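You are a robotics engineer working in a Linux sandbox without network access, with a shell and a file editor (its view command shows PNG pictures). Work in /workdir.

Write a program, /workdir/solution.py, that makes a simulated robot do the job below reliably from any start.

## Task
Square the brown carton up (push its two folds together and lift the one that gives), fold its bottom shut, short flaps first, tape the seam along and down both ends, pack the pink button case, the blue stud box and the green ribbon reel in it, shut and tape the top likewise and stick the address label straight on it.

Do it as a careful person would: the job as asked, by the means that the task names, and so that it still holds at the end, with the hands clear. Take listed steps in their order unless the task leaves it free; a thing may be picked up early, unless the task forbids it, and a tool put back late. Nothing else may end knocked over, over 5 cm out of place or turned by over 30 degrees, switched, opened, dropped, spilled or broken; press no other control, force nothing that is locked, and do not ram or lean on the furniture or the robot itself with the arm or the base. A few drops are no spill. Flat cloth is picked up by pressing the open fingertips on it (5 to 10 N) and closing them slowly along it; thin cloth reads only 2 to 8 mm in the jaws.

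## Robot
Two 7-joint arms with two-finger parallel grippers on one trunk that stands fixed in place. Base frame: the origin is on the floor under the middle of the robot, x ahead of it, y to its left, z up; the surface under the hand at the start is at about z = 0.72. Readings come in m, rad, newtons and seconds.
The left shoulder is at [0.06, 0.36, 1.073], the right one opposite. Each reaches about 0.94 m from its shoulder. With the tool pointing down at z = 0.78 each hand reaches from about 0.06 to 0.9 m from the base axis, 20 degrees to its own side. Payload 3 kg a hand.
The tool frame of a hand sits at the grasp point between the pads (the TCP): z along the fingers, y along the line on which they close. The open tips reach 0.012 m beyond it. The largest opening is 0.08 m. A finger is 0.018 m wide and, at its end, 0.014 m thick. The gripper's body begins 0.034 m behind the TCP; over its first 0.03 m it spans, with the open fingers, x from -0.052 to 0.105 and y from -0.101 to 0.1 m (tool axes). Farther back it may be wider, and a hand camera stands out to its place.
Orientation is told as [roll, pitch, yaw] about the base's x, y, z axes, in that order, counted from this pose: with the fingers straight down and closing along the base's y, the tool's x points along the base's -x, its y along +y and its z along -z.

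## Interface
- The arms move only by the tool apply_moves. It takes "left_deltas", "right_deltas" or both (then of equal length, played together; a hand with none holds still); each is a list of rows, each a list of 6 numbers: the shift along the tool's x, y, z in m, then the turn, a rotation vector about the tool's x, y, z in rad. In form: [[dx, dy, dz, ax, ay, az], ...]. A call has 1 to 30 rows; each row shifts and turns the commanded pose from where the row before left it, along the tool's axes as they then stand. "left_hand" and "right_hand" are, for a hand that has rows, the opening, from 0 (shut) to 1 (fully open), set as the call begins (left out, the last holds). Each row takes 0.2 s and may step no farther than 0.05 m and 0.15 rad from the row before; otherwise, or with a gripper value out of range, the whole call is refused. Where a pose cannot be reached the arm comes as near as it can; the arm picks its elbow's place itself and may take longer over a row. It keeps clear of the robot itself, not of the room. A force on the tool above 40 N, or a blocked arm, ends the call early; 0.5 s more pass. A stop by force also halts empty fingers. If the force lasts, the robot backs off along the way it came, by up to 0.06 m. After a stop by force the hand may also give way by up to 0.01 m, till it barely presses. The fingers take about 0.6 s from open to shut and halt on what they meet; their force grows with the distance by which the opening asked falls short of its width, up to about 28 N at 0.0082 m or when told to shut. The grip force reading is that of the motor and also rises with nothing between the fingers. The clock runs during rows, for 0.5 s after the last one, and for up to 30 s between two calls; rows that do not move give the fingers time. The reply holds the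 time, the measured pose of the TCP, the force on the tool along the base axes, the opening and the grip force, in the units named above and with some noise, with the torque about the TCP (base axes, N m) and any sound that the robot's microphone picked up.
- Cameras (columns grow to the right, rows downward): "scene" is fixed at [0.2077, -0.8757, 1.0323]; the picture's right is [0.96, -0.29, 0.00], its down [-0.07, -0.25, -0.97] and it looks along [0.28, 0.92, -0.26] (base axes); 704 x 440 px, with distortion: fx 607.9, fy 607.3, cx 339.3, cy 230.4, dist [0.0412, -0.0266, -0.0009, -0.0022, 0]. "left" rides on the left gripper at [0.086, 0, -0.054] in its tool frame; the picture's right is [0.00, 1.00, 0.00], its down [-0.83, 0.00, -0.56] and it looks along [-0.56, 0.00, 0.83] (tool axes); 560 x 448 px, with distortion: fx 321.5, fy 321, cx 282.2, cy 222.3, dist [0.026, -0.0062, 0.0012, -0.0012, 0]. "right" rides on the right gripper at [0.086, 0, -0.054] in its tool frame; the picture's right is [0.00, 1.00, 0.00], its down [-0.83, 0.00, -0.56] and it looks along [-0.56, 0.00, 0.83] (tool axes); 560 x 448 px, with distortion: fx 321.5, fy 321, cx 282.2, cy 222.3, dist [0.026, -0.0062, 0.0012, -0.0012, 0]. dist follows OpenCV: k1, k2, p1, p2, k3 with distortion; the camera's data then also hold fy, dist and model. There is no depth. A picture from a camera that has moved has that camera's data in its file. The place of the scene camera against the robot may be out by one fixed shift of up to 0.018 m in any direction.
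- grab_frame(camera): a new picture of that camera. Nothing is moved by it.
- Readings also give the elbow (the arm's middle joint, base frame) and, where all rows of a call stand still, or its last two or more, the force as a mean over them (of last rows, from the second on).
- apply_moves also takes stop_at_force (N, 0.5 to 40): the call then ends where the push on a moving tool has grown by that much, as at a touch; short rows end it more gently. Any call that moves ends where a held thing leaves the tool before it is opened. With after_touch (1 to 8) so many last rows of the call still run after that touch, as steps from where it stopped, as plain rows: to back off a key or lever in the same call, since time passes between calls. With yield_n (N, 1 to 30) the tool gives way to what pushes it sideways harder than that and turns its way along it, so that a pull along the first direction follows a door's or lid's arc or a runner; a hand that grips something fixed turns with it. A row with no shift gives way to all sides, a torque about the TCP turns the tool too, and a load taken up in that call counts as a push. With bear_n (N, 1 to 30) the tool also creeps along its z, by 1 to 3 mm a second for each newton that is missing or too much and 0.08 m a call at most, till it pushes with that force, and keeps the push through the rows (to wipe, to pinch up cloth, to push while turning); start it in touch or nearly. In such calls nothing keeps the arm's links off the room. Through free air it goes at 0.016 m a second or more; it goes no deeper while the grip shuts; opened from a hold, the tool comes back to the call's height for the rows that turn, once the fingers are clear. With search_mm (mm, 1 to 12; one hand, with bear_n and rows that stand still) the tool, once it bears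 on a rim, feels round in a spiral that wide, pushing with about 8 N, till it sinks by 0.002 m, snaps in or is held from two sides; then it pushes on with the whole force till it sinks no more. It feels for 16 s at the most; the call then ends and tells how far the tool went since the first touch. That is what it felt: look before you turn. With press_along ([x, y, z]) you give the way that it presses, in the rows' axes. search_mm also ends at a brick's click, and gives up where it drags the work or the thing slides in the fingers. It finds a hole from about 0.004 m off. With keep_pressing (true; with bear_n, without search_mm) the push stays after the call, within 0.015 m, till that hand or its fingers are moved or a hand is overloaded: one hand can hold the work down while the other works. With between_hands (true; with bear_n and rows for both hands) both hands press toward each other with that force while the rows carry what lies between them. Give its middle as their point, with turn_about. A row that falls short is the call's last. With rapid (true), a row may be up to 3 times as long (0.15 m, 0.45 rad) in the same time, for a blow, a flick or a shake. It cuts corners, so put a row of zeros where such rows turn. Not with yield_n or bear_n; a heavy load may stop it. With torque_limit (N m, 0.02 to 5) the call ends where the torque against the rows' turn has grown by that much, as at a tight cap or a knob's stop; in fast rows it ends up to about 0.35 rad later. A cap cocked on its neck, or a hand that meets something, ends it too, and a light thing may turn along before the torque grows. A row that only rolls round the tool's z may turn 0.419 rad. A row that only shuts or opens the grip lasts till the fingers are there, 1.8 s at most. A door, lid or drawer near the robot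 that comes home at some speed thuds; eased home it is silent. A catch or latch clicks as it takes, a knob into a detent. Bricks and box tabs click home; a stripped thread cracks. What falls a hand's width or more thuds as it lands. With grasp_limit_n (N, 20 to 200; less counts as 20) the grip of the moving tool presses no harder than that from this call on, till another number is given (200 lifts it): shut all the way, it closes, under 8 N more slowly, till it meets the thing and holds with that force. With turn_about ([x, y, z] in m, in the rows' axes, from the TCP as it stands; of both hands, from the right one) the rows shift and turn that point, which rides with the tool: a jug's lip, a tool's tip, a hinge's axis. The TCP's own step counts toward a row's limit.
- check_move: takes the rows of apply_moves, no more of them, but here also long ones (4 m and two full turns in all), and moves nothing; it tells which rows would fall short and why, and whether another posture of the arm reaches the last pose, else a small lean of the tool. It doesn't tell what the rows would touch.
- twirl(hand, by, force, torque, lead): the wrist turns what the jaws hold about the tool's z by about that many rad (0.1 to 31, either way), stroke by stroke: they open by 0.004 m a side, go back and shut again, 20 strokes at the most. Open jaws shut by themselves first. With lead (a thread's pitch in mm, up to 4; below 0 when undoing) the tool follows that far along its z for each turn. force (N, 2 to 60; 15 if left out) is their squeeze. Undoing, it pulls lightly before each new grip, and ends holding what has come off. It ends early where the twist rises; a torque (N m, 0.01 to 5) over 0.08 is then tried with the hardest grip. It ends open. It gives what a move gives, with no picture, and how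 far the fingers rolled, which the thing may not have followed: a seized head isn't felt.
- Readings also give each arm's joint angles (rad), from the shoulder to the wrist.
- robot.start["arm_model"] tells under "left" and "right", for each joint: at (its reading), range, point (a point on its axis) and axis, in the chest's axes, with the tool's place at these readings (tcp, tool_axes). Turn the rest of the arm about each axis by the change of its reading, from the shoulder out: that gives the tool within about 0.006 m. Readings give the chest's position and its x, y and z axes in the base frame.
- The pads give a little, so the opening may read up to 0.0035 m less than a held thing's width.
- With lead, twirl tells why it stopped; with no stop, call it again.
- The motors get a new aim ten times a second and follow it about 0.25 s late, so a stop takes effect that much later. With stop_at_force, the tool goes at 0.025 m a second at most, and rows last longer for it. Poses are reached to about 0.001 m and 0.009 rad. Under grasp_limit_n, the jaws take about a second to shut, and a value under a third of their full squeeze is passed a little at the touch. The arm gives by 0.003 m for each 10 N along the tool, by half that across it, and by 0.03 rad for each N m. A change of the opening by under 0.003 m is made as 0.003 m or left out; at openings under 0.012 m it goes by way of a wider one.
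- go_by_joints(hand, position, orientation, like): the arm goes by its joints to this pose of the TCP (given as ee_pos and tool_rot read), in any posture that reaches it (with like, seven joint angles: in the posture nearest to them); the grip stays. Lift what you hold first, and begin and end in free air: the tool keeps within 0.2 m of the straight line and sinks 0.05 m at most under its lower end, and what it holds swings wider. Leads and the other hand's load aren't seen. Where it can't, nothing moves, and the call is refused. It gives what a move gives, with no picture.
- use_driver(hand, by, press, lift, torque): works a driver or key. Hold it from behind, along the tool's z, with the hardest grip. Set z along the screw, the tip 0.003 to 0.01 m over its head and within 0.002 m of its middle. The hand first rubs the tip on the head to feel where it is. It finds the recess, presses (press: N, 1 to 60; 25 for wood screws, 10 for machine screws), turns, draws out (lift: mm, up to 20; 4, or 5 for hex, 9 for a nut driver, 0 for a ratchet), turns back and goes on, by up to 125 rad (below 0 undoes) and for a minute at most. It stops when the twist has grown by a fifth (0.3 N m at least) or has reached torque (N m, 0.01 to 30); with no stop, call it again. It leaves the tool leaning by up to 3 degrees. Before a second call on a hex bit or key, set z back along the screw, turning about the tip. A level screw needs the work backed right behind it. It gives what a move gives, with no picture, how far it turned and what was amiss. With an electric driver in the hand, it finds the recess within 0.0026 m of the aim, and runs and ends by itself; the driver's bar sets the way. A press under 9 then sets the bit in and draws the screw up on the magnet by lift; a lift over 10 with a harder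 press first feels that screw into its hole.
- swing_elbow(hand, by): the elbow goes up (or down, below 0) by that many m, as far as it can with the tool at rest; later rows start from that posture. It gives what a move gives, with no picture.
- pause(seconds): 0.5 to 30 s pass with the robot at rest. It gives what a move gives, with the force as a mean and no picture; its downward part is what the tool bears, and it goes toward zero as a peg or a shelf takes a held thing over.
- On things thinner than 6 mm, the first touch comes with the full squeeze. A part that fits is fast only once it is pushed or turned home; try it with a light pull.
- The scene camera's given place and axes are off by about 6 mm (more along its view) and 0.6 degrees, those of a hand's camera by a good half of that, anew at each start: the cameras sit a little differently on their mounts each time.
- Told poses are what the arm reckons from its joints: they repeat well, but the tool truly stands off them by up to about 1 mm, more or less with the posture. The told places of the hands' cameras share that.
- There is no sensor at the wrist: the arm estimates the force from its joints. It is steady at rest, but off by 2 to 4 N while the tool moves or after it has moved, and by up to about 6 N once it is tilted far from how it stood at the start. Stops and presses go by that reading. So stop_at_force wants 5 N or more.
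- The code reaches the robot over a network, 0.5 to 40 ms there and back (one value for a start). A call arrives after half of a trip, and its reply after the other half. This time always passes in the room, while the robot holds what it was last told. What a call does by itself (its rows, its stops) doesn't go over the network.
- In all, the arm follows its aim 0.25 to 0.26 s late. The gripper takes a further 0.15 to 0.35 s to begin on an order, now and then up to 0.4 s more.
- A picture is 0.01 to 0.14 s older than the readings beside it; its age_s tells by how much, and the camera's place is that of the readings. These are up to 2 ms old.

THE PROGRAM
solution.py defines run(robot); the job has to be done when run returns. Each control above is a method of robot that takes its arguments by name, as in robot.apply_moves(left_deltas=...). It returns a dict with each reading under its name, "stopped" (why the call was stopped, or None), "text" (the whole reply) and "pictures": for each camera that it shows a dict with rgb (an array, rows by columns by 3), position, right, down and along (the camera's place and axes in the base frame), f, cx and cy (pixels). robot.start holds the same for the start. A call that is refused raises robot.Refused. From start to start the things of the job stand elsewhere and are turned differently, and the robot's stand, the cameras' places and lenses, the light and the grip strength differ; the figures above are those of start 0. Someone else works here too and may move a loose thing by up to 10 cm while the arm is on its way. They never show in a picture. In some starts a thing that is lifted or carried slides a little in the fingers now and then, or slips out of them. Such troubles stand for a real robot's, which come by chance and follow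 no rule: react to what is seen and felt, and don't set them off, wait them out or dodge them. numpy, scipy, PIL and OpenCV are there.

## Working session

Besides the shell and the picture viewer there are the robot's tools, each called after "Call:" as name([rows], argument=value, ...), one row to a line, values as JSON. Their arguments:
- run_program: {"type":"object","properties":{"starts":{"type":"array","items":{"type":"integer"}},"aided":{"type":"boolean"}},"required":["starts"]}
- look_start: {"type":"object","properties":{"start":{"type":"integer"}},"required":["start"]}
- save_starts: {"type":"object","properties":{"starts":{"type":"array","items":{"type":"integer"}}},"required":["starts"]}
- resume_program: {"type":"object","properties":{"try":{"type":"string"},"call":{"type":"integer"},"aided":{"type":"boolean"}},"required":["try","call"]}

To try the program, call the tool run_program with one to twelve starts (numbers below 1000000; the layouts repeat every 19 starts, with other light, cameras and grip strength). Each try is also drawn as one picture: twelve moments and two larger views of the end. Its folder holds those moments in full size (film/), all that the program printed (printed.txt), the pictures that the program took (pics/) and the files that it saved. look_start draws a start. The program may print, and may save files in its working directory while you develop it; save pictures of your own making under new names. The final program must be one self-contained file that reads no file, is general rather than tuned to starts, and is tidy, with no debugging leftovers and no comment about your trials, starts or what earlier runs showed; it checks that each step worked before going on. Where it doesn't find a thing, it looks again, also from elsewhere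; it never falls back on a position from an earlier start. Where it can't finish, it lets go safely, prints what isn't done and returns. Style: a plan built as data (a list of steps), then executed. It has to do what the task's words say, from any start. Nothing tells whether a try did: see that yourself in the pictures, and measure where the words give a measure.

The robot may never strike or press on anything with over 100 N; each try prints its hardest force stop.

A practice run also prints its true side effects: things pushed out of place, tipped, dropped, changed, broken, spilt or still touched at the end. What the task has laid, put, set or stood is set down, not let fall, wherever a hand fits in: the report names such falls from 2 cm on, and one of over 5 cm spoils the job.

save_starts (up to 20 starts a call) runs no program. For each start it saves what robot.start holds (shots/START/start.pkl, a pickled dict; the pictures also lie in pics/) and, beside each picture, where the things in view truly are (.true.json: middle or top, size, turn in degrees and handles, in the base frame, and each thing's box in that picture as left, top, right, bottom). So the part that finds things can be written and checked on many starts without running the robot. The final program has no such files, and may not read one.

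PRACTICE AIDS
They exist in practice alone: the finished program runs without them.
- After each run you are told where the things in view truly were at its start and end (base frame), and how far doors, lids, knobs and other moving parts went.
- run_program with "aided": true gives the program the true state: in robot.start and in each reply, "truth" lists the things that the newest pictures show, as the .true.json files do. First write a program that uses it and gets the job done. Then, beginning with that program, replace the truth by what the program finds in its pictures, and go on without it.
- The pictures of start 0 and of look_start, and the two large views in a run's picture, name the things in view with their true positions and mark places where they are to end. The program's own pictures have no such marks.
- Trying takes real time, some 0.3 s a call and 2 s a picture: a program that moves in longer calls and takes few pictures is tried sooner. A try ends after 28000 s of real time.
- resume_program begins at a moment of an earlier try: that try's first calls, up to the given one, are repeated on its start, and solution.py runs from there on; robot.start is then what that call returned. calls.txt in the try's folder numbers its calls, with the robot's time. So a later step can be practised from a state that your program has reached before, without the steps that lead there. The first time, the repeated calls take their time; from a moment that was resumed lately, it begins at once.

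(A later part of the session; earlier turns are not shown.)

```bash
cd /workdir/src; cat c_rig.py
```

```text
# ---------------------------------------------------------------- obstacles and motion

class Trouble(Exception):
    """A step did not go as it should."""


def require(condition, complaint):
    if not condition:
        raise Trouble(complaint)


Box = namedtuple("Box", "frame half")
Leg = namedtuple("Leg", "poses step gap hold", defaults=(0.02, None, 0))
Motion = namedtuple("Motion", "legs work note onward", defaults=((), None, {}))
STAND = [Box(shift(-0.1, 0, 0.54), vec(0.27, 0.6, 0.2)), Box(shift(-0.167, 0, 1.2), vec(0.05, 0.05, 0.5)),
         Box(shift(-0.09, 0, 1.55), vec(0.12, 0.06, 0.12))]
CREEP, GENTLE = 0.0018, 0.006
ROOMY = 0.04
TRAVEL_GAP = 0.028
ARMS_APART = 0.005
ELBOW_LEVER = 0.3
JOINT_WEIGHTS = vec(1, 1, 0.8, 0.8, 0.5, 0.4, 0.2)
REST = vec(-0.2, -0.6, 0, 2.45, 0, 1.29, -0.2)


def box_gap(balls, boxes):
    """Least distance of each set of balls from the boxes."""
    gap = np.full(balls.shape[:-2], 1.0)
    flat = balls.reshape(-1, 4)
    for frame, half in boxes if len(flat) else ():
        beyond = np.abs((flat[:, :3] - frame[:3, 3]) @ frame[:3, :3]).T - half[:, None]
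        outside = np.maximum(beyond, 0)
        distance = np.sqrt((outside * outside).sum(0)) + np.minimum(beyond.max(0), 0) - flat[:, 3]
        gap = np.minimum(gap, distance.reshape(balls.shape[:-1]).min(-1))
    return gap


def paths_of(legs):
    """Each hand's poses through the legs; a hand that a pose doesn't name stays where it is."""
    poses = [each for leg in legs for each in leg.poses]
    now = {hand: next(each[hand] for each in poses if hand in each) for hand in HANDS if any(hand in each for each in poses)}
    paths = {hand: [] for hand in now}
    for each in poses:
        now.update(each)
        for hand in now:
            paths[hand].append(now[hand])
    return paths


def with_lead_in(motion, keep):
    """Where a first pose is too near the shoulder to be taken by the joints, the motion begins farther out."""
    first = {hand: path[0] for hand, path in paths_of(motion.legs).items()}
    entry = dict(first)
    for hand, target in first.items():
        outward = (target @ shift(z=-FLANGE_TO_TCP))[:2, 3] - shoulder(hand)[:2]
        for distance in () if hand in keep else (0, 0.025, 0.05, 0.075):
            entry[hand] = shift(*outward * distance / np.linalg.norm(outward)) @ target
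            if len(postures(hand, entry[hand])) >= 30:
                break
        else:
            entry[hand] = target
    return motion._replace(legs=[motion.legs[0]._replace(poses=[entry, first] + motion.legs[0].poses)] + motion.legs[1:])


def merit(first, second, between=1.0):
    return min(first[0], second[0], between, ROOMY) + first[1] + second[1]


class Rig:
    """The robot, with what is known of the room around it."""

    def __init__(self, robot):
        self.robot = robot
        self.reading = dict(robot.start)
        self.aim = {hand: self.measured(hand) for hand in HANDS}
        self.load = {hand: NOTHING for hand in HANDS}
        self.obstacles = {"stand": STAND}
        self.sounds = []
        self.random = np.random.default_rng(0)

    def call(self, control, **arguments):
        try:
            reply = getattr(self.robot, control)(**arguments)
        except self.robot.Refused as refusal:
            raise Trouble(f"the robot refused {control}: {refusal}") from refusal
        self.reading.update(reply)
        self.sounds += [sound.strip() for sound in str(reply.get("heard", "")).split(",") if sound]
        return reply

    def measured(self, hand):
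        axes = Rotation.from_euler("xyz", self.reading[hand + "_tool_rot"]).as_matrix()
        return pose(self.reading[hand + "_ee_pos"], axes) @ DOWN

    def joints(self, hand):
        return vec(*self.reading[hand + "_joint angles"])

    def force(self, hand):
        return vec(*self.reading[hand + "_wrist_force"])

    def give(self, hand):
        """How far a hand is pushed off its aim."""
        return (self.measured(hand) - self.aim[hand])[:3, 3]

    def gap(self, hand):
        return self.reading[hand + "_finger_gap"]

    def wait(self, seconds):
        self.call("pause", seconds=seconds)

    def move(self, paths, gap=None, step=0.035, bumps=2):
        """Plays tool paths, {hand: [pose, ...]}. Where a slow one is stopped at a touch, it creeps on from there."""
        steps = subdivide(self.aim, paths, step, min(0.12, 0.03 + 5 * step))
        for first in range(0, max(map(len, steps.values())), 30):
            parts, arguments = {hand: poses[first:first + 30] for hand, poses in steps.items()}, {}
            for hand, part in parts.items():
                arguments[hand + "_deltas"] = [difference(a, b).tolist() for a, b in zip([self.aim[hand]] + part, part)]
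                if gap is not None:
                    arguments[hand + "_hand"] = gap / FULL_GAP
            reply = self.call("apply_moves", **arguments)
            if reply["stopped"] or "out of reach" in reply["text"]:
                self.aim = {hand: self.measured(hand) for hand in HANDS}
                require(bumps and step <= GENTLE and "force" in str(reply["stopped"]), reply["stopped"] or "a pose was out of reach")
                row = first + np.argmin(sum(vec(*(apart(self.aim[hand], each) for each in part)) for hand, part in parts.items()))
                self.move({hand: poses[row:row + 3] for hand, poses in steps.items()}, gap, CREEP, 0)
                self.move({hand: poses[row + 3:] or poses[-1:] for hand, poses in steps.items()}, gap, step, bumps - 1)
                return
            self.aim.update({hand: part[-1] for hand, part in parts.items()})

    def boxes(self, without=()):
        return [box for name, boxes in self.obstacles.items() if name not in without for box in boxes]

    def balls(self, hand, joints=None, gap=None):
        fingers = finger_balls(self.gap(hand) if gap is None else gap)
        return arm_balls(hand, self.joints(hand) if joints is None else joints, np.vstack([fingers, self.load[hand]]))

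    def tool_gap(self, balls, work=()):
        """Distance of a hand's balls from the room. At work, the hand may touch the work and its fingers the table."""
        body = len(HAND_BALLS)
        return np.minimum(box_gap(balls[..., :body, :], self.boxes(work)),
                          box_gap(balls[..., body:, :], self.boxes((*work, "table") if work else ())))

    def widest(self, hand, motion):
        gaps = [leg.gap for leg in motion.legs if leg.gap is not None and hand in leg.poses[-1]]
        return max(gaps, default=self.gap(hand))

    def hand_balls(self, motion):
        """The balls of each hand alone along a motion."""
        for hand, path in paths_of(motion.legs).items():
            poses = np.array(subdivide({hand: path[0]}, {hand: path + motion.onward.get(hand, [])}, 0.02, 0.15)[hand])
            balls = np.vstack([HAND_BALLS, finger_balls(self.widest(hand, motion)), self.load[hand]])
            yield placed_balls(poses[:, :3, 3], poses[:, :3, :3], balls)

    def hand_gap(self, motion):
        """Distance of the hands alone from the room: a quick test before the arms are planned."""
        return min(self.tool_gap(balls, motion.work).min() for balls in self.hand_balls(motion))

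    def sweeps(self, hand, first, steps, gap, work):
        """Follows a path from each first posture; gives (clearance, ease, posture, balls on the way), the best first."""
        found = []
        for joints in follow(hand, first, steps):
            balls = self.balls(hand, joints, gap)
            if not found:
                hand_room = min(self.tool_gap(balls[:, ARM_BALLS:], work).min(),
                                box_gap(balls[:, WRIST_BALLS:ARM_BALLS], self.boxes(work)).min())
            room = min(hand_room, box_gap(balls[:, BASE_BALLS:WRIST_BALLS], self.boxes()).min(), own_gap(balls).min())
            room = min(room, ELBOW_LEVER * (JOINT_HIGH[3] - joints[:, 3].max()) - 0.004)
            margin, swing = joint_margin(joints).min(), np.abs(np.diff(joints, axis=0)).max()
            ease = (0.03 * min(margin, 0.4) + 0.1 * min(margin, 0.1) - 0.02 * max(swing - 0.4, 0)
                    - 0.001 * np.abs(joints[0] - self.joints(hand)).sum())
            found.append((room, ease, joints[0], balls))
        return sorted(found, key=lambda sweep: -min(sweep[0], ROOMY) - sweep[1])

    def rate(self, motion, keep=()):
        """The clearance that a motion leaves, and the best postures to begin it in; a hand without a part goes to rest.

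        The hands in keep stay in the postures that they have.
        """
        paths = paths_of(motion.legs)
        starts = {hand: self.aim[hand] if hand in keep else path[0] for hand, path in paths.items()}
        steps = subdivide(starts, paths, 0.03, 0.14)
        sweeps = []
        for hand, path in paths.items():
            first = self.joints(hand)[None] if hand in keep else postures(hand, starts[hand])
            onward = subdivide({hand: path[-1]}, {hand: motion.onward.get(hand, path[-1:])}, 0.03, 0.14)[hand]
            first = first[::max(1, len(first) // 16)]
            sweeps.append(self.sweeps(hand, first, steps[hand] + onward, self.widest(hand, motion), motion.work) if len(first) else [])
            if not sweeps[-1]:
                return -1.0, None
        together = len(steps[hand]) + 1
        hands = (*paths, OTHER[hand])[:2]
        if len(paths) == 1:
            sweeps.append([(1.0, 0.0, REST, self.balls(OTHER[hand], None if OTHER[hand] in keep else REST))])
        best = (-9, None, None)
        for a, b in sorted(itertools.product(*sweeps), key=lambda pair: -merit(*pair)):
            if merit(a, b) <= best[0]:
                break
            between = ball_gap(a[3][:together, BASE_BALLS:], b[3][:together, BASE_BALLS:]).min() - ARMS_APART
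            if merit(a, b, between) > best[0]:
                goals = {hand: sweep[2] for hand, sweep in zip(hands, (a, b)) if hand not in keep}
                best = (merit(a, b, between), min(a[0], b[0], between), goals)
        return best[1:]

    def choose(self, motions, keep=(), enough=ROOMY / 2, tries=10):
        """The first motion that leaves enough room, else the roomiest: (clearance, postures, motion)."""
        motions = list(motions)
        quick = [min(self.hand_gap(motion), enough) for motion in motions]
        best = (-1.0, None, None)
        for index in np.argsort(-np.round(quick, 3), kind="stable")[:tries]:
            if best[0] >= quick[index] - 0.002:
                break
            motion = with_lead_in(motions[index], keep)
            room, goals = self.rate(motion, keep)
            if room > best[0]:
                best = (room, goals, motion)
        return best

    def clearance(self, hand, joints, others):
        balls = self.balls(hand, joints)
        return np.minimum.reduce([box_gap(balls[:, BASE_BALLS:], self.boxes()), own_gap(balls), ball_gap(balls, others)])

    def route(self, hand, goal, standing, attempts):
        """Joint angles to pass on a clear way to one arm's goal, or None: two random trees are grown till they meet."""
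        start, others = standing[hand], self.balls(OTHER[hand], standing[OTHER[hand]])[0]
        ends = np.array([start, goal])
        end_room = self.clearance(hand, ends, others)
        if ball_gap(self.balls(hand, goal), others)[0] < TRAVEL_GAP:
            return None

        def advance(first, last):
            """The farthest clear point on a straight leg; near a tight end the way may be as tight as that end."""
            leg = np.linspace(first, last, int(np.abs(last - first).max() / 0.04) + 2)
            away = np.abs(leg[:, None] - ends).max(-1)
            needed = np.minimum(TRAVEL_GAP, (end_room - 0.002 + 0.04 * away).min(1))
            blocked = np.flatnonzero(self.clearance(hand, leg, others) < needed)
            return leg[max(blocked[0] - 2, 0)] if len(blocked) else last

        def reaches(first, last):
            return advance(first, last) is last

        def grow(tree, target):
            branch = min(tree, key=lambda nodes: np.linalg.norm((nodes[-1] - target) * JOINT_WEIGHTS))
            tree.append(branch + [advance(branch[-1], target)])
            return tree[-1]

        if reaches(start, goal):
            return [goal]
        trees = [[start]], [[goal]]
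        for attempt in range(attempts):
            around = (start, goal, REST, (start + goal) / 2)[self.random.integers(4)]
            sample = around + self.random.normal(size=7) * self.random.uniform(0.15, 0.8)
            own = grow(trees[attempt % 2], np.clip(sample, JOINT_LOW + 0.25, JOINT_HIGH - 0.25))
            other = grow(trees[1 - attempt % 2], own[-1])
            if other[-1] is own[-1]:
                way = own + other[-2::-1] if attempt % 2 == 0 else other + own[-2::-1]
                short = [0]
                while short[-1] < len(way) - 1:
                    short.append(next((k for k in range(len(way) - 1, short[-1] + 1, -1) if reaches(way[short[-1]], way[k])),
                                      short[-1] + 1))
                return [way[k] for k in short[1:]]
        return None

    def travel(self, hand, route):
        """Goes by the joints, in legs short enough to stay on the checked way; by rows where a leg is refused."""
        for end in route:
            legs = np.linspace(self.joints(hand), end, math.ceil(np.abs(end - self.joints(hand)).max()) + 1)[1:]
            for joints in np.clip(legs, JOINT_LOW + 0.2, JOINT_HIGH - 0.2):
                target = tool_pose(hand, joints)
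                try:
                    reply = self.call("go_by_joints", hand=hand, position=target[:3, 3].tolist(), like=joints.tolist(),
                                      orientation=Rotation.from_matrix((target @ DOWN)[:3, :3]).as_euler("xyz").tolist())
                except Trouble:
                    self.move({hand: [tool_pose(hand, between) for between in np.linspace(self.joints(hand), joints, 10)[1:]]})
                    continue
                if reply["stopped"]:
                    self.aim = {each: self.measured(each) for each in HANDS}
                    raise Trouble(reply["stopped"])
                self.aim[hand] = target

    def routes(self, order, attempts):
        standing, routes = {hand: self.joints(hand) for hand in HANDS}, []
        for hand, goal in order:
            ways = [way for way in (self.route(hand, goal, standing, attempts) for _ in range(3 if attempts else 1)) if way]
            if not ways:
                return None
            routes.append((hand, min(ways, key=lambda way: np.abs(np.diff([standing[hand], *way], axis=0) * JOINT_WEIGHTS).sum())))
            standing[hand] = goal
        return routes

    def take_postures(self, goals):
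        """Brings the arms to joint goals one after the other, in an order for which there is a way, a straight one if possible."""
        goals = {hand: goal for hand, goal in goals.items() if goal is not REST or np.abs(self.joints(hand) - REST).max() > 0.2}
        if not goals:
            return
        orders = [list(goals.items()), list(goals.items())[::-1]][:len(goals)]
        orders += [[(hand, REST)] + order for order in orders for hand, _ in order[1:]]
        routes = next(filter(None, (self.routes(order, attempts) for attempts in (0, 40, 400) for order in orders)), None)
        require(routes, "the arms find no way to their places")
        for hand, route in routes:
            self.travel(hand, route)

    def park(self, *hands):
        self.take_postures({hand: REST for hand in hands})

    def prepare(self, motions, keep=(), least=0.0, **limits):
        """Chooses among motions and brings the hands to the first poses of the chosen one."""
        room, goals, motion = self.choose(motions, keep, **limits)
        if room < least:
            raise Trouble("there is no room for the hands")
        for _ in range(3):
            self.take_postures(goals)
            goals = {hand: joints for hand, joints in goals.items() if np.abs(self.joints(hand) - joints).max() > 0.2}
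            if not goals or self.rate(motion, HANDS)[0] > min(room, ROOMY / 2) - 0.005:
                return motion
        raise Trouble("the arms don't take the postures that they need")

    def play(self, legs):
        for leg in legs:
            self.move(paths_of([leg]), leg.gap, leg.step)
            if leg.hold:
                self.wait(leg.hold)

    def perform(self, motions, **limits):
        motion = self.prepare(motions, **limits)
        self.play(motion.legs)
        return motion

    def picture(self, camera):
        return self.call("grab_frame", camera=camera)["pictures"][camera]
```

```bash
cd /workdir/src; cat d_see.py e_things.py
```

```text
# ---------------------------------------------------------------- pictures, and shapes fitted to their edges

TABLE = 0.72
CAMERA_MOUNT = shift(0.0865, 0, -0.0535) @ turn(Y, -34.1) @ turn(Z, 90)
MOUNT_SPREAD = vec(0.002, 0.002, 0.005, 0.0035, 0.0035, 0.0035)
POSE_SPREAD = vec(0.0004, 0.0004, 0.0004, 0.0006, 0.0006, 0.0006)
TONE_AXES = np.float32([(1 / 3, 1 / 3, 1 / 3), (2, 0, -2), (1.5, -3, 1.5)])
ACROSS = np.arange(-0.016, 0.0161, 0.0004, dtype=np.float32)
Fit = namedtuple("Fit", "score support frame angles")


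def viewpoint(target, distance, tilt, yaw):
    """Tool pose whose camera sees the target from that far, tilted from the vertical toward the yaw's direction."""
    camera = place(*target, yaw) @ turn(Y, -tilt) @ DOWN @ turn(Z, 90) @ shift(z=-distance)
    return camera @ np.linalg.inv(CAMERA_MOUNT)


def small_pose(values):
    return pose(values[:3], Rotation.from_rotvec(values[3:]).as_matrix())


def blurred(image, width):
    return cv2.GaussianBlur(image, (0, 0), width)


def sample(image, pixels):
    """An image's values at pixels given as complex numbers; zero outside it."""
    rows = np.atleast_2d(pixels)
    values = cv2.remap(image, np.float32(rows.real), np.float32(rows.imag), cv2.INTER_LINEAR)
    return values.reshape(pixels.shape + image.shape[2:])


def colour(hue, least, most=9):
    """A tint: it tells how surely each pixel has a colour. Hues go by the red and blue that it has more than green."""
    def tint(tones):
        red, green, blue = cv2.split(tones)
        along = (red - green) * cos(hue) + (blue - green) * sin(hue)
        aside = (blue - green) * cos(hue) - (red - green) * sin(hue)
        strength = np.minimum(along - 2 * np.maximum(np.abs(aside) - 0.25 * along, 0) - least, most - along)
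        return np.clip(0.5 + strength / least, 0, 1)

    return tint


WOOD, TAPE, RED = colour(-64, 0.17), colour(-61, 0.52), colour(-5, 0.45)
PINK, BLUE, GREEN = colour(21, 0.16, 0.66), colour(125, 0.22), colour(202, 0.25)


def by_dark_grey(tones):
    """Where a pixel is not wood and has a dark grey patch near it."""
    level = tones.mean(2)
    dark = np.uint8((level < np.median(level) - 0.3) & (np.ptp(tones, axis=2) < 0.3))
    return cv2.dilate(cv2.erode(dark, np.ones((9, 9))), np.ones((121, 121))) * (1 - WOOD(tones))


class View:
    """A hand camera's picture without distortion; the balls cover what of the robot may be in it."""

    def __init__(self, picture, hand, balls):
        self.hand = hand
        self.lens = vec((picture["f"], 0, picture["cx"]), (0, picture.get("fy", picture["f"]), picture["cy"]), (0, 0, 1))
        self.frame = pose(picture["position"], vec(picture["right"], picture["down"], picture["along"]).T)
        self.rgb = cv2.undistort(np.uint8(picture["rgb"]), self.lens, vec(*picture.get("dist", [0] * 5)))
        self.tones = np.log(blurred(np.float32(self.rgb), 0.8) + 8)
        self.clear = np.pad(np.ones(np.subtract(self.rgb.shape[:2], 16), np.float32), 8)
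        for ball, pixel, depth in zip(balls, *self.project(balls[:, :3])):
            if depth > 1.5 * ball[3] and abs(pixel) < 2000:
                cv2.circle(self.clear, (int(pixel.real), int(pixel.imag)), int(picture["f"] * ball[3] / depth) + 4, 0, -1)
        self.fields = {}

    def project(self, points):
        """Pixels, as complex numbers, and depths."""
        seen = np.float32(points - self.frame[:3, 3]) @ np.float32(self.frame[:3, :3] @ self.lens.T)
        depths = np.maximum(seen[..., 2], 0.001)
        return (seen[..., 0] + 1j * seen[..., 1]) / depths, depths

    def normals(self, points, directions):
        """Pixels of points on edges, and the ways across those edges."""
        pixels = self.project(points)[0]
        across = (self.project(points + 0.002 * directions)[0] - pixels) * 1j
        return pixels, across / (np.abs(across) + 1e-6)

    def field(self, tint, blur):
        """The edges of a tint, or all edges: vectors of twice their angle, of length 1 at a clear edge."""
        if (tint, blur) not in self.fields:
            if blur:
                self.fields[tint, blur] = blurred(self.field(tint, 0), blur) * max(1, blur / 2)
            else:
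                image = blurred(tint(self.tones), 1)[..., None] if tint else self.tones @ TONE_AXES.T
                down, right = np.gradient(image, axis=(0, 1))
                energy = (right ** 2 + down ** 2).sum(2)
                level = cv2.dilate(energy, np.ones((5, 5))) + (0.003 if tint else 0.0001 + 3 * np.median(energy))
                field = np.dstack([(right ** 2 - down ** 2).sum(2), 2 * (right * down).sum(2)])
                self.fields[tint, 0] = field * (self.clear / level)[..., None]
        return self.fields[tint, blur]

    def response(self, tint, blur, pixels, normals):
        values, doubled = sample(self.field(tint, blur), pixels), normals ** 2
        return values[..., 0] * doubled.real + values[..., 1] * doubled.imag


def mount_errors(views):
    """How the hands' cameras truly sit: so that the rays to features that two views share meet."""
    sift, features, pairs = cv2.SIFT_create(1200, contrastThreshold=0.02), [], []
    for view in views:
        grey = cv2.createCLAHE(2, (4, 4)).apply(cv2.cvtColor(view.rgb, cv2.COLOR_RGB2GRAY))
        spots, marks = sift.detectAndCompute(grey, np.uint8(view.clear))
        features.append((vec(*((*spot.pt, 1) for spot in spots)) - (0.25, 0.25, 0), marks))
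    for i, j in itertools.combinations(range(len(views)), 2):
        matches = cv2.BFMatcher().knnMatch(features[i][1], features[j][1], 2)
        matches = np.array([(a.queryIdx, a.trainIdx) for a, b in matches if a.distance < 0.8 * b.distance], int).reshape(-1, 2)
        pairs.append([(k, features[k][0][column] @ np.linalg.inv(views[k].lens).T) for k, column in zip((i, j), matches.T)])
    spread = np.array([MOUNT_SPREAD] * 2 + [POSE_SPREAD] * len(views))

    def misses(values):
        """By how many pixels the rays miss each other; features that are not on the table don't count."""
        errors, result = values.reshape(-1, 6) * spread, []
        frames = [view.frame @ small_pose(errors[HANDS.index(view.hand)] + error) for view, error in zip(views, errors[2:])]
        for pair in pairs:
            first, second = (rays @ frames[k][:3, :3].T for k, rays in pair)
            base, normal = frames[pair[1][0]][:3, 3] - frames[pair[0][0]][:3, 3], np.cross(first, second)
            size = np.linalg.norm(normal, axis=1)
            depths = vec(*((np.cross(base, rays) * normal).sum(1) for rays in (first, second))) / size ** 2
            miss = views[0].lens[0, 0] * (normal @ base) / size / np.hypot(*depths)
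            result.append(np.where(np.abs(depths - 0.5).max(0) < 0.35, miss, 99))
        return np.concatenate(result)

    values = np.zeros(spread.size)
    for gate in (8, 3, 1.2, 0.8):
        used = np.abs(misses(values)) < gate
        values = least_squares(lambda each: np.r_[np.tanh(misses(each)[used] / gate) * 2, each], values, max_nfev=5).x
    return {hand: small_pose(error * MOUNT_SPREAD) for hand, error in zip(HANDS, values.reshape(-1, 6))}


def ray_hits(eye, points, boxes):
    """Whether the way from the eye to each point leads through one of the boxes."""
    hit = np.zeros(len(points), bool)
    for frame, half in boxes:
        start, slopes = (eye - frame[:3, 3]) @ frame[:3, :3], 1 / ((points - eye) @ frame[:3, :3] + 1e-12)
        middle, reach = -start * slopes, half * np.abs(slopes)
        hit |= np.maximum((middle - reach).max(1), 0) < np.minimum((middle + reach).min(1), 1)
    return hit


class Wireframe:
    """Points along the edges of a shape: a function that gives boxes for the angles of its hinges."""

    def __init__(self, shape, angles, tint):
        self.shape, self.tint = shape, tint
        halves = np.array([box.half for box in shape(angles)])
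        self.spacing = np.clip(halves.sum() / 100, 0.003, 0.011)
        rows = []
        for (owner, half), axis, signs in itertools.product(enumerate(halves), range(3), itertools.product((-1, 1), repeat=2)):
            along, first, second = np.roll(np.eye(3), -axis, 0) * vec(1, *signs)[:, None]
            count = int(2 * half[axis] / self.spacing)
            rows += [(owner, (first + second + along * (2 * k + 1 - count) / count) * half, along, first, second) for k in range(count)]
        self.owners, *self.local = map(np.array, zip(*rows))

    def placed(self, frame, angles):
        """The boxes, and the points with the directions of their edges and of the two faces that meet there."""
        boxes = [Box(frame @ box.frame, box.half) for box in self.shape(angles)]
        frames = np.array([box.frame for box in boxes])[self.owners]
        points, *directions = (np.einsum("nij,nj->ni", frames[:, :3, :3], local) for local in self.local)
        return boxes, points + frames[:, :3, 3], *directions

    def visible(self, frame, angles, views):
        """Points and directions, and for each view which of the points lie on an outer edge that faces it."""
        boxes, points, along, first, second = self.placed(frame, angles)
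        beside = np.pad([points + 0.001 * a - 0.0005 * b for a, b in ((first, second), (second, first))], ((0, 0), (0, 0), (0, 1)))
        outer = box_gap(beside.swapaxes(0, 1), boxes) > 0
        return points, along, [outer & ~ray_hits(view.frame[:3, 3], points + 0.0002 * (first + second), boxes) for view in views]

    def scores(self, views, frame, angles, blur, shifts=np.zeros((1, 3)), every=1):
        """The summed edge response for each shift of the shape, and the number of points in sight."""
        points, along, seen = self.visible(frame, angles, views)
        total = count = 0
        for view, chosen in zip(views, seen):
            chosen = np.flatnonzero(chosen)[::every]
            if len(chosen):
                pixels, normals = view.normals(points[chosen] + shifts[:, None], along[chosen])
                total = total + view.response(self.tint, blur, pixels, normals).sum(1)
                count = count + sample(view.clear, pixels).sum(1)
        return total + np.zeros(len(shifts)), count

    def search(self, views, frame, angles, shifts, swing, step, keep):
        """The best few places, well apart, among a frame's shifts and its turns by up to the swing."""
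        points = self.placed(np.eye(4), angles)[1]
        middle = shift(*points.mean(0))
        count = math.ceil(math.radians(swing) * 1.3 * np.linalg.norm(points.std(0)[:2]) / step)
        frames = [frame @ middle @ turn(Z, yaw) @ np.linalg.inv(middle) for yaw in np.linspace(-swing, swing, 2 * count + 1)]
        blur = round(0.45 * step * views[0].lens[0, 0] / min(np.linalg.norm(view.frame[:3, 3] - frame[:3, 3]) for view in views))
        rated = [self.scores(views, each, angles, blur, shifts, math.ceil(1.2 * step / self.spacing)) for each in frames]
        table = np.array([total / np.sqrt(count + 20) for total, count in rated])
        for _ in range(keep):
            row, column = np.unravel_index(table.argmax(), table.shape)
            yield shift(*shifts[column]) @ frames[row]
            table[max(row - 1, 0):row + 2, np.linalg.norm(shifts - shifts[column], axis=1) < 1.5 * step] = -np.inf

    def refine(self, views, frame, angles, widths):
        """Draws the shape onto the edges near it, looking ever less far across them."""
        for widest, narrowest in zip(widths, widths[1:]):
            points, along, seen = self.visible(frame, angles, views)
            nudges = np.eye(3 + len(angles)) * np.r_[0.001, 0.001, 0.5, np.ones(len(angles))]
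            nudged = np.array([self.placed(frame @ place(*nudge[:2], 0, nudge[2]), angles + nudge[3:])[1] for nudge in nudges])
            slopes, profiles = [], []
            for view, chosen in zip(views, seen):
                if chosen.any():
                    pixels, normals = view.normals(points[chosen], along[chosen])
                    strides = normals * view.lens[0, 0] / view.project(points[chosen])[1]
                    slopes.append(((view.project(nudged[:, chosen])[0] - pixels) / (strides + 1e-9)).real.T)
                    profiles.append(view.response(self.tint, 0, pixels[:, None] + strides[:, None] * ACROSS, normals[:, None]))
            if not slopes:
                break
            slopes, profiles, change = np.vstack(slopes), np.maximum(np.vstack(profiles), 0) ** 2, np.zeros(len(nudges))
            for width in np.geomspace(widest, narrowest, 10):
                window = profiles * np.exp(-0.5 * ((ACROSS - np.float32(slopes @ change)[:, None]) / np.float32(width)) ** 2)
                stiffness = slopes.T @ (slopes * window.sum(1)[:, None]) + 1e-6 * np.eye(len(change))
                change = np.linalg.solve(stiffness, slopes.T @ (window @ ACROSS))
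            change = change @ nudges
            frame, angles = frame @ place(*change[:2], 0, change[2]), angles + change[3:]
        total, count = self.scores(views, frame, angles, 1)
        return Fit((total[0] - 0.1 * np.sum(count)) * self.spacing, total[0] / (np.sum(count) + 1), frame, angles)

    def swing(self, views, fit, index, values):
        """The fit with one hinge at another of the values, if that is clearly better."""
        trials = [fit.angles] + [np.where(np.arange(len(fit.angles)) == index, value, fit.angles) for value in values]
        rated = [self.scores(views, fit.frame, angles, 3) for angles in trials]
        gains = vec(*(total[0] - 0.08 * np.sum(count) for total, count in rated))
        return fit._replace(angles=trials[np.argmax(gains + 2 * (np.arange(len(gains)) == 0))])


# ---------------------------------------------------------------- the things and their measures

HALF_WIDTH, HALF_LENGTH, WALL, FLAP, BOARD = 0.0735, 0.1085, 0.096, 0.0717, 0.0035
LEFT_FOLD, RIGHT_FOLD, SHORT_WALL = 0.105, -0.245, 0.14
HALF_TUBE = 0.119
UPRIGHT, BOTTOM_UP = 0.099, 0.167
Standing = namedtuple("Standing", "frame rim short long")
GOODS = {"pink button case": vec(0.04, 0.026, 0.015), "blue stud box": vec(0.0425, 0.025, 0.016),
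         "green ribbon reel": vec(0.028, 0.028, 0.014)}
REEL = "green ribbon reel"
GUN_HALF_HEIGHT, HANDLE_WIDTH = 0.029, 0.0218
GUN_GRIP = shift(-0.18, 0.033) @ turn(Y, -18.5) @ DOWN
GUN_BALLS = np.array([(0, 0, -0.015, 0.015), (0, 0, 0.015, 0.015), (-0.04, 0.02, 0, 0.034), (-0.106, 0.06, 0, 0.058)]
                     + [(x, 0.033, 0, 0.019) for x in np.arange(-0.18, -0.29, -0.026)])
LABEL_HALF = vec(0.057, 0.038)
FEEDER_HEIGHT = 0.075
LABEL_BALLS = np.array([(x, 0, z, 0.025) for x in (-0.02, 0.02) for z in (0.03, 0.06, 0.09)])


def block(frame, half_x, half_y, height):
    """A box that stands on a frame."""
    return Box(frame @ shift(z=height / 2), vec(half_x, half_y, height / 2))


def flat_boxes(frame):
    return [block(frame @ shift(y=(LEFT_FOLD + RIGHT_FOLD) / 2), HALF_TUBE, (LEFT_FOLD - RIGHT_FOLD) / 2, 0.012)]


def tube_boxes(frame, half=HALF_TUBE):
    return [block(frame, half, HALF_LENGTH + 0.005, 2 * HALF_WIDTH)]


def hinge(carton, side):
    """Frame of an upper flap's hinge, with x out of the wall; the long walls are at 0 and 180 degrees."""
    long = side % 180 == 0
    return carton.frame @ turn(Z, side) @ shift(0.072 if long else 0.105, 0, carton.rim - (0 if long else 0.004))


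def on_flap(angle, reach, off):
    """A point beside a flap that is folded inward by the angle: so far from the hinge, so far off its outer face."""
    return shift(off * cos(angle) - reach * sin(angle), 0, reach * cos(angle) + off * sin(angle))


def flap_angles(carton):
    return dict(zip((0, 180, 90, 270), np.r_[np.broadcast_to(carton.long, 2), np.broadcast_to(carton.short, 2)]))


def standing_boxes(carton):
    return [block(carton.frame, HALF_WIDTH, HALF_LENGTH, carton.rim)] + [
        block(hinge(carton, side) @ turn(Y, -angle), BOARD / 2, HALF_WIDTH if side % 180 else HALF_LENGTH, FLAP)
        for side, angle in flap_angles(carton).items()]


def lid(carton):
    """Frame in the middle of the shut flaps' outer face, with y along the seam."""
    return carton.frame @ shift(z=carton.rim + BOARD / 2)


def gun_boxes(frame):
    """The gun's frame sits in its roller, with x along the handle and y toward the roll."""
    roll = [Box(frame @ shift(-0.106, 0.06) @ turn(Z, angle), vec(0.05, 0.0225, GUN_HALF_HEIGHT)) for angle in (0, 45, 90, 135)]
    return roll + [Box(frame @ shift(-0.03, 0.015), vec(0.045, 0.028, GUN_HALF_HEIGHT)),
                   Box(frame @ shift(-0.23, 0.033), vec(0.066, 0.012, 0.016))]


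def feeder_boxes(label):
    """The label's frame sits in its middle, with x away from the end that juts out."""
    return [block(label @ shift(0.026, 0, -FEEDER_HEIGHT), 0.06, 0.06, FEEDER_HEIGHT), Box(label, vec(*LABEL_HALF, 0.001))]


def table_boxes(corner, thickness=0.2):
    """The table's frame sits at its near left corner."""
    return [block(corner @ shift(0.29, -1, -thickness), 0.29, 1, thickness)]


def leaflet_boxes(frame, thickness=0.044):
    """The leaflet's frame sits in the middle of its lower edge."""
    return [block(frame @ shift(z=0.005) @ turn(Y, 30) @ shift(thickness / 2), thickness / 2, 0.21, 0.297)]


def goods_boxes(name, frame):
    """A little smaller than the thing, since a hand may pass close by it."""
    half = GOODS[name] - (0.004, 0.004, 0)
    if name == REEL:
        return [Box(frame @ turn(Z, angle), half * (0.97, 0.4, 1)) for angle in (0, 45, 90, 135)]
    return [Box(frame, half)]


def held(balls, grip):
    """Balls of a thing as they ride with the tool that holds it."""
    return np.c_[carry(np.linalg.inv(grip), balls[:, :3]), balls[:, 3]]


def goods_balls(name):
    half = GOODS[name]
    return np.array([(x, y, 0, half[2] * 1.2) for x in np.linspace(-1, 1, 3) * (half[0] - half[2])
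                     for y in vec(-1, 1) * (half[1] - half[2])])


def panels(shear, bottom=(0, 0, 0, 0), top=(0, 0, 0, 0)):
    """The carton's walls and flaps as it lies on a long wall, with its top toward x and its short walls risen by the shear.

    The flaps' angles go round the tube: under, left, upper, right.
    """
    boxes, corner = [], shift(0, -LEFT_FOLD, BOARD)
    for index, bend in enumerate((180 - shear, shear) * 2):
        width, half_height = (SHORT_WALL, WALL / 2 - 0.004) if index % 2 else (2 * LEFT_FOLD, WALL / 2)
        middle = corner @ shift(0, width / 2, -BOARD / 2)
        boxes.append(Box(middle, vec(half_height, width / 2, BOARD / 2)))
        for spin, angles in ((180, bottom), (0, top)):
            flap = middle @ turn(Z, spin) @ shift(half_height) @ turn(Y, -angles[index]) @ shift(FLAP / 2)
            boxes.append(Box(flap, vec(FLAP / 2, width / 2 - 0.003, BOARD / 2)))
        corner = corner @ shift(y=width) @ turn(X, bend)
    return boxes


def moved(frame, boxes):
    return [Box(frame @ box.frame, box.half) for box in boxes]


def tube_panels(shear, *flaps, **named):
    """The same, counted from the place under the tube's middle."""
    return moved(shift(y=SHORT_WALL / 2 * cos(shear)), panels(shear, *flaps, **named))


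def standing_panels(rim, angles):
    """The angles are the upper long flaps' and short flaps', and the shear."""
    (far, near, left, right, shear), up = angles, 1 if rim == UPRIGHT else -1
    upper, lower = (far, left, near, right) if up == 1 else (near, left, far, right), (90 if up == 1 else 0,) * 4
    return moved(shift(z=rim - WALL / 2) @ turn(Y, -90 * up) @ shift(z=-HALF_WIDTH), tube_panels(shear, *(lower, upper)[::up]))


def drum(frame, radius, half_height, count=8):
    half = vec(radius * cos(90 / count), radius * sin(90 / count), half_height)
    return [Box(frame @ turn(Z, 180 * k / count), half) for k in range(count)]
```

```bash
cd /workdir/src; cat f_motions.py
```

```text
# ---------------------------------------------------------------- motions; each function gives its variants, the best first

SQUEEZE = 0.0055
PALM_LEANS = (12, 16, 6)
SQUARED = shift(y=-0.045)
OVER_THE_TOP = (108, 115, 122, 130)
REEL_PITCH = 10
AT_CARTON = ("carton",)


def drag_motions(start, end):
    """Both hands press on the flat carton and slide it over the table."""
    for ahead, lean in ((0, 0), (0.03, 0), (0.06, 0), (0.06, 15)):
        def press(frame, lift=0.0):
            return {"left": pointing(frame @ shift(0, 0.05, 0.006 + lift), -90),
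                    "right": pointing(frame @ shift(ahead, -0.2, 0.009 + lift) @ turn(X, lean), -90)}

        yield Motion([Leg([press(start, 0.12), press(start, 0.02)], gap=0.048), Leg([press(start)], 0.003),
                      Leg([press(blend(start, end, part)) for part in np.linspace(0.2, 1, 5)], 0.008),
                      Leg([press(end, 0.12)])], AT_CARTON)


def fold_finger(flat, angle, reach, lean):
    """The right fingertips' edge at the fold that gives, when its wall has been turned up by the angle."""
    along = RIGHT_FOLD + SHORT_WALL + np.interp(angle, (66, 100), (0, SQUARED[1, 3])) - reach * cos(angle)
    return {"right": pointing(flat @ shift(0, along, BOARD + reach * sin(angle)) @ turn(X, lean), -90, FINGER_HALF_WIDTH)}


def square_motions(flat):
    """The folds are pushed together; the right one gives and is lifted over the top, so that it springs back square.

    The left hand stays till the right one presses from above; the wall that rises against it shifts the carton.
    """
    def left(along, height, lean=5):
        return {"left": pointing(flat @ shift(0, LEFT_FOLD + along, height) @ turn(X, -lean), -90, -FINGER_HALF_WIDTH)}

    def right(angle, reach, lean=20, lift=0.0):
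        return fold_finger(raised(flat, lift), angle, reach, lean)

    yield Motion([
        Leg([left(0.01, height) | right(0, 0.151, 14, height) for height in (0.13, 0.02)], gap=0.048),
        Leg([left(0.01, 0.004) | right(0, 0.151, 14, 0.0035)], 0.004),
        Leg([left(-0.005, 0.0035) | right(0, 0.135, 14, 0.003)], CREEP),
        Leg([left(-0.005, 0.0035) | right(5, 0.135, 16), left(-0.004, 0.0035) | right(10, 0.136, 18),
             left(-0.002, 0.004, 6) | right(20, 0.139), left(0, 0.0045, 8) | right(30, 0.14)], 0.004),
        Leg([left(0, 0.006, 9) | right(42, 0.1405), left(-0.002, 0.009, 11) | right(55, 0.141),
             left(-0.003, 0.0125, 12) | right(66, 0.1415)], 0.006),
        Leg([right(80, 0.143), right(90, 0.144), right(102, 0.144)], 0.003), Leg([right(102, 0.137)], CREEP),
        Leg([left(0.012, 0.0125, 12)], 0.004), Leg([left(0.03, 0.12, 12), left(0.08, 0.22, 12)]),
        *(Leg([right(angle, 0.1375, 20 - (angle - 100) / 3)], 0.006) for angle in OVER_THE_TOP),
        Leg([right(125, 0.16, 12), right(100, 0.165), right(100, 0.25)], 0.012)], AT_CARTON)


def palms(body, point, spin, depth, lean):
    """Both hands' fingertips on the short walls of a body; the wrists lean that far toward the spin from its z."""
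    result = {}
    for hand in HANDS:
        wall = body @ shift(point[0], SIDE[hand] * HALF_LENGTH, point[1]) @ turn(Y, spin - 90) @ turn(X, 90 * SIDE[hand])
        result[hand] = wall @ shift(FINGER_HALF_WIDTH, 0, depth) @ turn(Y, -lean) @ fingertip(FINGER_HALF_WIDTH)
    return result


def squeezed_carry(bodies, point, spin, lean, gap):
    """Takes a body between both hands at its first pose and sets it down at its last; the second leg is the squeeze."""
    def at(body, depth):
        return palms(body, point, spin, depth, lean)

    first, last = bodies[0], bodies[-1]
    return Motion([Leg([at(raised(first, 0.09), -0.032), at(first, -0.028)], gap=gap),
                   Leg([at(first, -0.012), at(first, SQUEEZE)], 0.003),
                   Leg([at(body, SQUEEZE) for body in bodies[1:-1]], 0.01),
                   Leg([at(last, SQUEEZE), at(last, -0.008)], 0.004),
                   Leg([at(last, -0.022), at(raised(last, 0.1), -0.03)])], AT_CARTON)


def quarter_turn(start, end, half_x, half_z, lift):
    """Poses of a body's middle while it is tipped away from the robot, just clear of the table."""
    def at(angle, above):
        return raised(blend(start, end, angle / 90), above + half_z * cos(angle) + half_x * sin(angle)) @ turn(Y, angle)

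    return [at(0, 0)] + [at(angle, lift) for angle in range(0, 91, 10)] + [at(90, 0)]


def stand_motions(start, end):
    """The lying tube is stood on its top flaps."""
    bodies = quarter_turn(start, end, HALF_TUBE, HALF_WIDTH, 0.012)
    return (squeezed_carry(bodies, (-0.025, height), spin, lean, 0.04)
            for lean in PALM_LEANS for height, spin in ((0.029, -25), (0.032, -33), (0.035, -40)))


def lay_motions(start, end):
    """The carton, taped bottom up, is laid on its side with its open end toward the robot."""
    bodies = quarter_turn(start, end, HALF_WIDTH, (BOTTOM_UP + BOARD / 2) / 2, 0.012)
    return (squeezed_carry(bodies, (-0.05, 0.056), spin, lean, 0.014) for lean in PALM_LEANS for spin in (-75, -85, -65))


def raise_motions(start, end):
    """One hand pinches the upper flap of the lying carton and turns it upright."""
    half = (BOTTOM_UP + BOARD / 2) / 2
    bodies = quarter_turn(start, end, half, HALF_WIDTH, 0.02)
    for slant, spin, hand in itertools.product((30, 15, 45, 0), (90, -90), HANDS):
        grip = shift(0.016 - half, 0, HALF_WIDTH - BOARD / 2) @ turn(Z, -SIDE[hand] * slant) @ turn(Y, 90) @ turn(Z, spin)
        first, last = bodies[0] @ grip, raised(bodies[-1] @ grip, 0.006)
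        yield Motion([Leg([{hand: raised(first, 0.03) @ shift(z=-0.07)}, {hand: first @ shift(z=-0.045)}], gap=0.034),
                      Leg([{hand: first}], 0.01), Leg([{hand: first}], gap=0, hold=1),
                      Leg([{hand: body @ grip} for body in bodies[1:-1]], 0.012), Leg([{hand: last}], 0.004),
                      Leg([{hand: last}], gap=0.03, hold=1), Leg([{hand: last @ shift(z=-0.08)}])], AT_CARTON, hand)


def turned(frame, heading):
    return place(*frame[:3, 3], yaw_of(heading))


def turn_motions(carton, heading):
    """The standing carton is turned on the spot between the fingertips."""
    bodies = [blend(carton.frame, turned(carton.frame, heading), part) for part in np.linspace(0, 1, 6)]
    return (squeezed_carry(bodies, (0, carton.rim - 0.04), spin, 62, 0.06) for spin in (25, 0, 40))


def tuck_motions(carton):
    """Both short flaps are folded in, well past square, and held there."""
    def at(inward, height):
        return {hand: pointing(hinge(carton, 90 * SIDE[hand]) @ shift(-inward, 0, height), -90 * SIDE[hand], 0, -0.055 * SIDE[hand])
                for hand in HANDS}

    arc = [at(reach * sin(angle), reach * cos(angle)) for angle, reach in ((0, .05), (20, .048), (40, .045), (60, .04), (75, .037))]
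    deepest = at(0.024, -0.033) if carton.rim == BOTTOM_UP else at(0.029, -0.028)
    yield Motion([Leg([at(-0.025, 0.11), at(-0.025, 0.05)], gap=FULL_GAP),
                  Leg(arc + [at(0.035, 0), at(0.033, -0.018), deepest], 0.007, hold=8),
                  Leg([at(0.035, -0.015), at(0.04, 0), at(0.04, 0.04), at(0.02, 0.11)], 0.015)], AT_CARTON)


def long_flap_motions(carton, face, leans, entry, fold, hold, leave):
    """Each hand folds a long flap, from outside (face 1) or inside (-1), through (angle, reach, off) stations."""
    for lean, sides, far_spin in itertools.product(leans, ((180, 0), (0, 180)), (0, 180)):
        def at(angle, reach, off, lift=0.0):
            result = {}
            for hand, side in zip(HANDS, sides):
                axes = turn(Y, lean + max(angle, 0) / 10) @ turn(Z, side or far_spin)
                corner = FINGER_HALF_WIDTH * np.clip(8 * face * vec(cos(angle), 0, sin(angle)) @ axes[:3, 0], -1, 1)
                point = raised(hinge(carton, side), lift) @ on_flap(angle, reach, face * (off + BOARD / 2))
                result[hand] = pointing(point @ axes, 0, corner)
            return result

        yield Motion([Leg([at(*entry[0], lift=0.05)] + [at(*station) for station in entry], gap=0.048),
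                      Leg([at(*station) for station in fold], 0.01, hold=hold),
                      Leg([at(*station) for station in leave], 0.015)], AT_CARTON)


def close_motions(carton):
    """The long flaps are folded down onto the short ones and held there."""
    first = min(np.min(carton.long), 10) - 2
    fold = [(angle, 0.05 - max(angle, 0) / 18000, 0) for angle in np.linspace(first, 90, 9)] + [(90, 0.045, -0.003)]
    return long_flap_motions(carton, 1, (39, 33), [(first, 0.075, 0.022), (first, 0.055, 0.014)], fold, 9,
                             [(70, 0.045, 0), (50, 0.045, 0), (30, 0.05, 0), (20, 0.1, 0.01)])


def spread_motions(carton):
    """The long flaps are folded outward, so that a hand can reach down between them."""
    return long_flap_motions(carton, -1, (36, 29), [(0, 0.09, 0.02), (0, 0.055, 0.02)],
                             [(angle, 0.052, 0) for angle in range(0, -106, -15)], 4,
                             [(-90, 0.055, 0), (-60, 0.06, 0.003), (-30, 0.09, 0.008), (-20, 0.13, 0.008)])


def spins(name):
    return range(0, 360, 30 if name == REEL else 180)


def take_legs(name, hand, tool, play):
    return [Leg([{hand: raised(tool, 0.13)}, {hand: raised(tool, 0.035)}], gap=2 * GOODS[name][1] + 2 * play),
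            Leg([{hand: tool}], 0.008), Leg([{hand: tool}], gap=0, hold=1)]


def pick_motions(name, frame):
    """Takes one of the goods for packing; the note names the hand and the grip, counted from the thing's middle.

    A box is taken aslant near one end: under an upright hand, its other end then reaches down to the carton's floor.
    """
    half = GOODS[name]
    grips = [pointing(shift(0.014 - half[0], 0, half[2] - 0.014) @ turn(Y, -pitch)) for pitch in (24, 12, 0)]
    if name == REEL:
        grips = [pointing(shift(z=half[2] - 0.016) @ turn(Y, pitch)) for pitch in (REEL_PITCH, 0, 22)]
    for grip, play, spin, hand in itertools.product(grips, (0.01, 0.005), spins(name), HANDS):
        tool = frame @ turn(Z, spin) @ grip
        yield Motion(take_legs(name, hand, tool, play) + [Leg([{hand: raised(tool, 0.15)}])], (name,), (hand, grip))


def transfer_motions(name, start, end, lift):
    """Carries one of the goods to another place on the table, no higher than the lift."""
    offsets = (0,) if name == REEL else (0, -0.024)
    for pitch, offset, play, spin, hand in itertools.product((0, 20, -20, 35), offsets, (0.01, 0.005), spins(name), HANDS):
        grip = turn(Z, spin) @ pointing(shift(offset, 0, GOODS[name][2] - 0.018) @ turn(Y, -pitch))
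        first, last = start @ grip, raised(end @ grip, 0.001)
        way = [{hand: raised(blend(start, end, part) @ grip, lift)} for part in np.linspace(0, 1, 5)]
        yield Motion(take_legs(name, hand, first, play) + [
            Leg(way + [{hand: raised(last, 0.012)}]), Leg([{hand: last}], 0.005),
            Leg([{hand: last}], gap=2 * GOODS[name][1] + 0.012, hold=1), Leg([{hand: raised(last, 0.13)}])], (name,), hand)


def slide_motions(name, start, end):
    """Presses the fingertips on one of the goods and slides it, where they find no room beside it."""
    for spin, hand in itertools.product(range(0, 360, 45), HANDS):
        def at(part, height):
            return {hand: pointing(blend(start, end, part) @ shift(z=GOODS[name][2] + height), spin)}

        yield Motion([Leg([at(0, 0.12), at(0, 0.012)], gap=0.02), Leg([at(0, -0.0015)], CREEP),
                      Leg([at(part, -0.0015) for part in np.linspace(0.25, 1, 4)], 0.004), Leg([at(1, 0.12)])], (name,))


def pack_motions(name, carton, ends, hand, grip):
    """Lowers a box to one of the carton's ends, or the reel onto the boxes, between the short flaps' ways; the note names the end."""
    half = GOODS[name]
    corners = carry(pointing(np.eye(4)) @ np.linalg.inv(grip), list(itertools.product(*zip(-half, half))))
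    along = max(HALF_LENGTH - BOARD - 0.002 - corners[:, 0].max(), 0.016)
    entry, inside, pitch = (0.008, 0.001, REEL_PITCH) if name == REEL else (max(along - 0.012, 0.018), along, 0)
    for end in ends:
        def at(offset, height):
            return {hand: pointing(carton.frame @ turn(Z, 90 * end) @ shift(offset, 0, height) @ turn(Y, pitch))}

        yield Motion([Leg([at(entry, 0.24), at(entry, 0.1)], 0.015), Leg([at(entry, 0.072), at(inside, 0.066), at(inside, 0.06)], 0.005),
                      Leg([at(inside, 0.06)], gap=2 * half[1] + 0.012, hold=1), Leg([at(inside, 0.1), at(entry, 0.22)], 0.015)],
                     AT_CARTON, end)


def gun_motions(gun, grip, gap):
    """Goes down to the gun's handle, takes or lets go of it, and rises again."""
    tool = gun @ grip
    for ahead in (0, 0.06):
        high = {"right": raised(gun @ shift(ahead) @ grip, 0.2)}
        yield Motion([Leg([high, {"right": raised(tool, 0.07)}, {"right": raised(tool, 0.02)}], gap=None if gap else 0.05),
                      Leg([{"right": tool}], 0.003), Leg([{"right": tool}], gap=gap, hold=1),
                      Leg([{"right": raised(tool, 0.07)}, high])], ("gun", "table"))


ROLLER = 0.012
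ON_WALL = HALF_LENGTH + ROLLER
TAIL = 0.042
TACK = [(ON_WALL + 0.015, 0.04, 96), (ON_WALL + 0.01, -TAIL, 96), (ON_WALL - 0.0065, -TAIL, 96)]
CLIMB = [(ON_WALL - 0.0065, 0.008, 96), (0.11, 0.013, 96), (0.1, 0.012, 95), (0.08, 0.011, 85)]
ALONG = [(0.06, 0.009, 65), (0.03, 0.008, 50), (-0.09, 0.008, 38)]
DESCEND = [(-HALF_LENGTH, 0.009, 35), (-0.116, 0.007, 35), (-ON_WALL, 0.001, 35), (-ON_WALL, -0.006, 35),
           (0.0027 - ON_WALL, -0.012, 35), (0.0027 - ON_WALL, -TAIL, 35)]
CUT = [(0.0027 - ON_WALL, -TAIL, slope) for slope in (46, 50, 54, 58)]
LEAVE = [(-0.13, -0.04, 54), (-0.125, 0.02, 56), (-0.03, 0.1, 60)]


def roller_poses(carton, grip, stations):
    """Stations are (place along the seam, height over the lid, slope of the gun) of the roller."""
    return [{"right": lid(carton) @ shift(0, along, height) @ turn(Z, 90) @ turn(Y, slope) @ turn(X, 90) @ grip}
            for along, height, slope in stations]


def holder(carton, along, heading, lean, height):
    """The left hand with a finger on either long flap, beside the tape."""
    point = lid(carton) @ shift(0, along, height) @ turn(Z, heading) @ turn(Y, lean)
    return {"left": pointing(point, 180, FINGER_HALF_WIDTH)}


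def tape_start_motions(carton, grip):
    """The left hand holds the flaps shut while the tape is tacked to the near end and drawn up onto the lid."""
    onward = {"right": [each["right"] for each in roller_poses(carton, grip, ALONG + DESCEND + CUT + LEAVE)]}
    tack = roller_poses(carton, grip, TACK)
    for heading, lean in ((225, 25), (225, 32), (215, 20), (235, 30)):
        def hold(height):
            return holder(carton, -0.05, heading, lean, height)

        yield Motion([Leg([hold(0.08) | tack[0]]), Leg([hold(0.08), hold(0.01)], 0.015, FULL_GAP), Leg([hold(-0.005)], 0.005),
                      Leg(tack[1:2], 0.012), Leg(tack[2:], 0.004, hold=0.5), Leg(roller_poses(carton, grip, CLIMB), 0.004),
                      Leg([hold(0.03), {"left": shift(-0.02, 0.03) @ hold(0.08)["left"]}], 0.015)], AT_CARTON, None, onward)


def tape_end_motions(carton, grip):
    """The left hand holds the carton from behind the gun while the tape is rolled down the far end and cut."""
    for heading, lean in ((90, 30), (90, 40), (105, 25), (75, 35)):
        def hold(height):
            return holder(carton, 0.06, heading, lean, height)

        yield Motion([Leg([hold(0.08) | roller_poses(carton, grip, ALONG)[-1]]), Leg([hold(0.08), hold(0.01)], 0.015, FULL_GAP),
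                      Leg([hold(-0.005)], 0.005), Leg(roller_poses(carton, grip, DESCEND), 0.004),
                      *(Leg([each], 0.004) for each in roller_poses(carton, grip, CUT)),
                      Leg(roller_poses(carton, grip, LEAVE[:2]), 0.01), Leg([hold(0.03), {"left": shift(0, 0.05) @ hold(0.1)["left"]}]),
                      Leg(roller_poses(carton, grip, LEAVE[2:]))], AT_CARTON)


def label_grip(spin):
    return shift(0.016 - LABEL_HALF[0], 0, 0.005) @ turn(Y, 135) @ turn(Z, spin) @ fingertip()


def peel_motions(label):
    """Pinches the end of the label that juts out of the feeder and peels it off; the note is the hand's spin."""
    for spin in (90, -90):
        def at(ahead, lift, back=0.0):
            return {"left": label @ shift(ahead, 0, lift) @ label_grip(spin) @ shift(z=-back)}

        yield Motion([Leg([at(0, 0.03, 0.05), at(0, 0, 0.03)], gap=0.036), Leg([at(0, 0)], 0.006), Leg([at(0, 0)], gap=0, hold=1),
                      Leg([at(0.002, 0.02), at(0.008, 0.05), at(0.02, 0.12)], 0.005)], ("feeder", "table"), spin)


def stick_motions(carton, spin):
    """Trails the hanging label onto the lid, along the seam, and lets go; the note is where it then lies."""
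    hanging = 2 * LABEL_HALF[0] - 0.016
    for aside, heading in itertools.product((-0.025, 0.025), (-90, 90)):
        target = lid(carton) @ shift(aside) @ turn(Z, heading)

        def at(height, back=0.0):
            along = LABEL_HALF[0] - math.sqrt(hanging ** 2 - min(height, 0.08) ** 2) - back
            return {"left": target @ shift(along, 0, height) @ turn(Y, 135) @ turn(Z, spin) @ fingertip()}

        yield Motion([Leg([at(0.16), at(0.09)], 0.015), Leg([at(height) for height in (0.08, 0.07, 0.055, 0.04, 0.025, 0.012)], 0.005),
                      Leg([at(0.017)], gap=0.012, hold=1), Leg([at(0.017, 0.04)], 0.004),
                      Leg([{"left": raised(at(0.017, 0.05)["left"], 0.08)}])], AT_CARTON, target)


def press_motions(label):
    """Dabs the label down all over with the fingertips."""
    for spin, hand in itertools.product((0, 180), HANDS):
        def at(along, height):
            return {hand: pointing(label @ shift(along, 0, height), spin)}

        dabs = [at(along, height) for along in (0, 0.023, 0.046, -0.023, -0.046) for height in (0.008, -0.003, -0.003, 0.008)]
        yield Motion([Leg([at(0, 0.08), at(0, 0.02)], gap=0.03), Leg(dabs, 0.005), Leg([at(0, 0.1)])], AT_CARTON)


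def look_motions(target, distance, views):
    """Views are {hand: (tilt, heading)} of cameras that look at the target."""
    for view in views:
        yield Motion([Leg([{hand: viewpoint(target, distance, *angles) for hand, angles in view.items()}], gap=FULL_GAP)])
```

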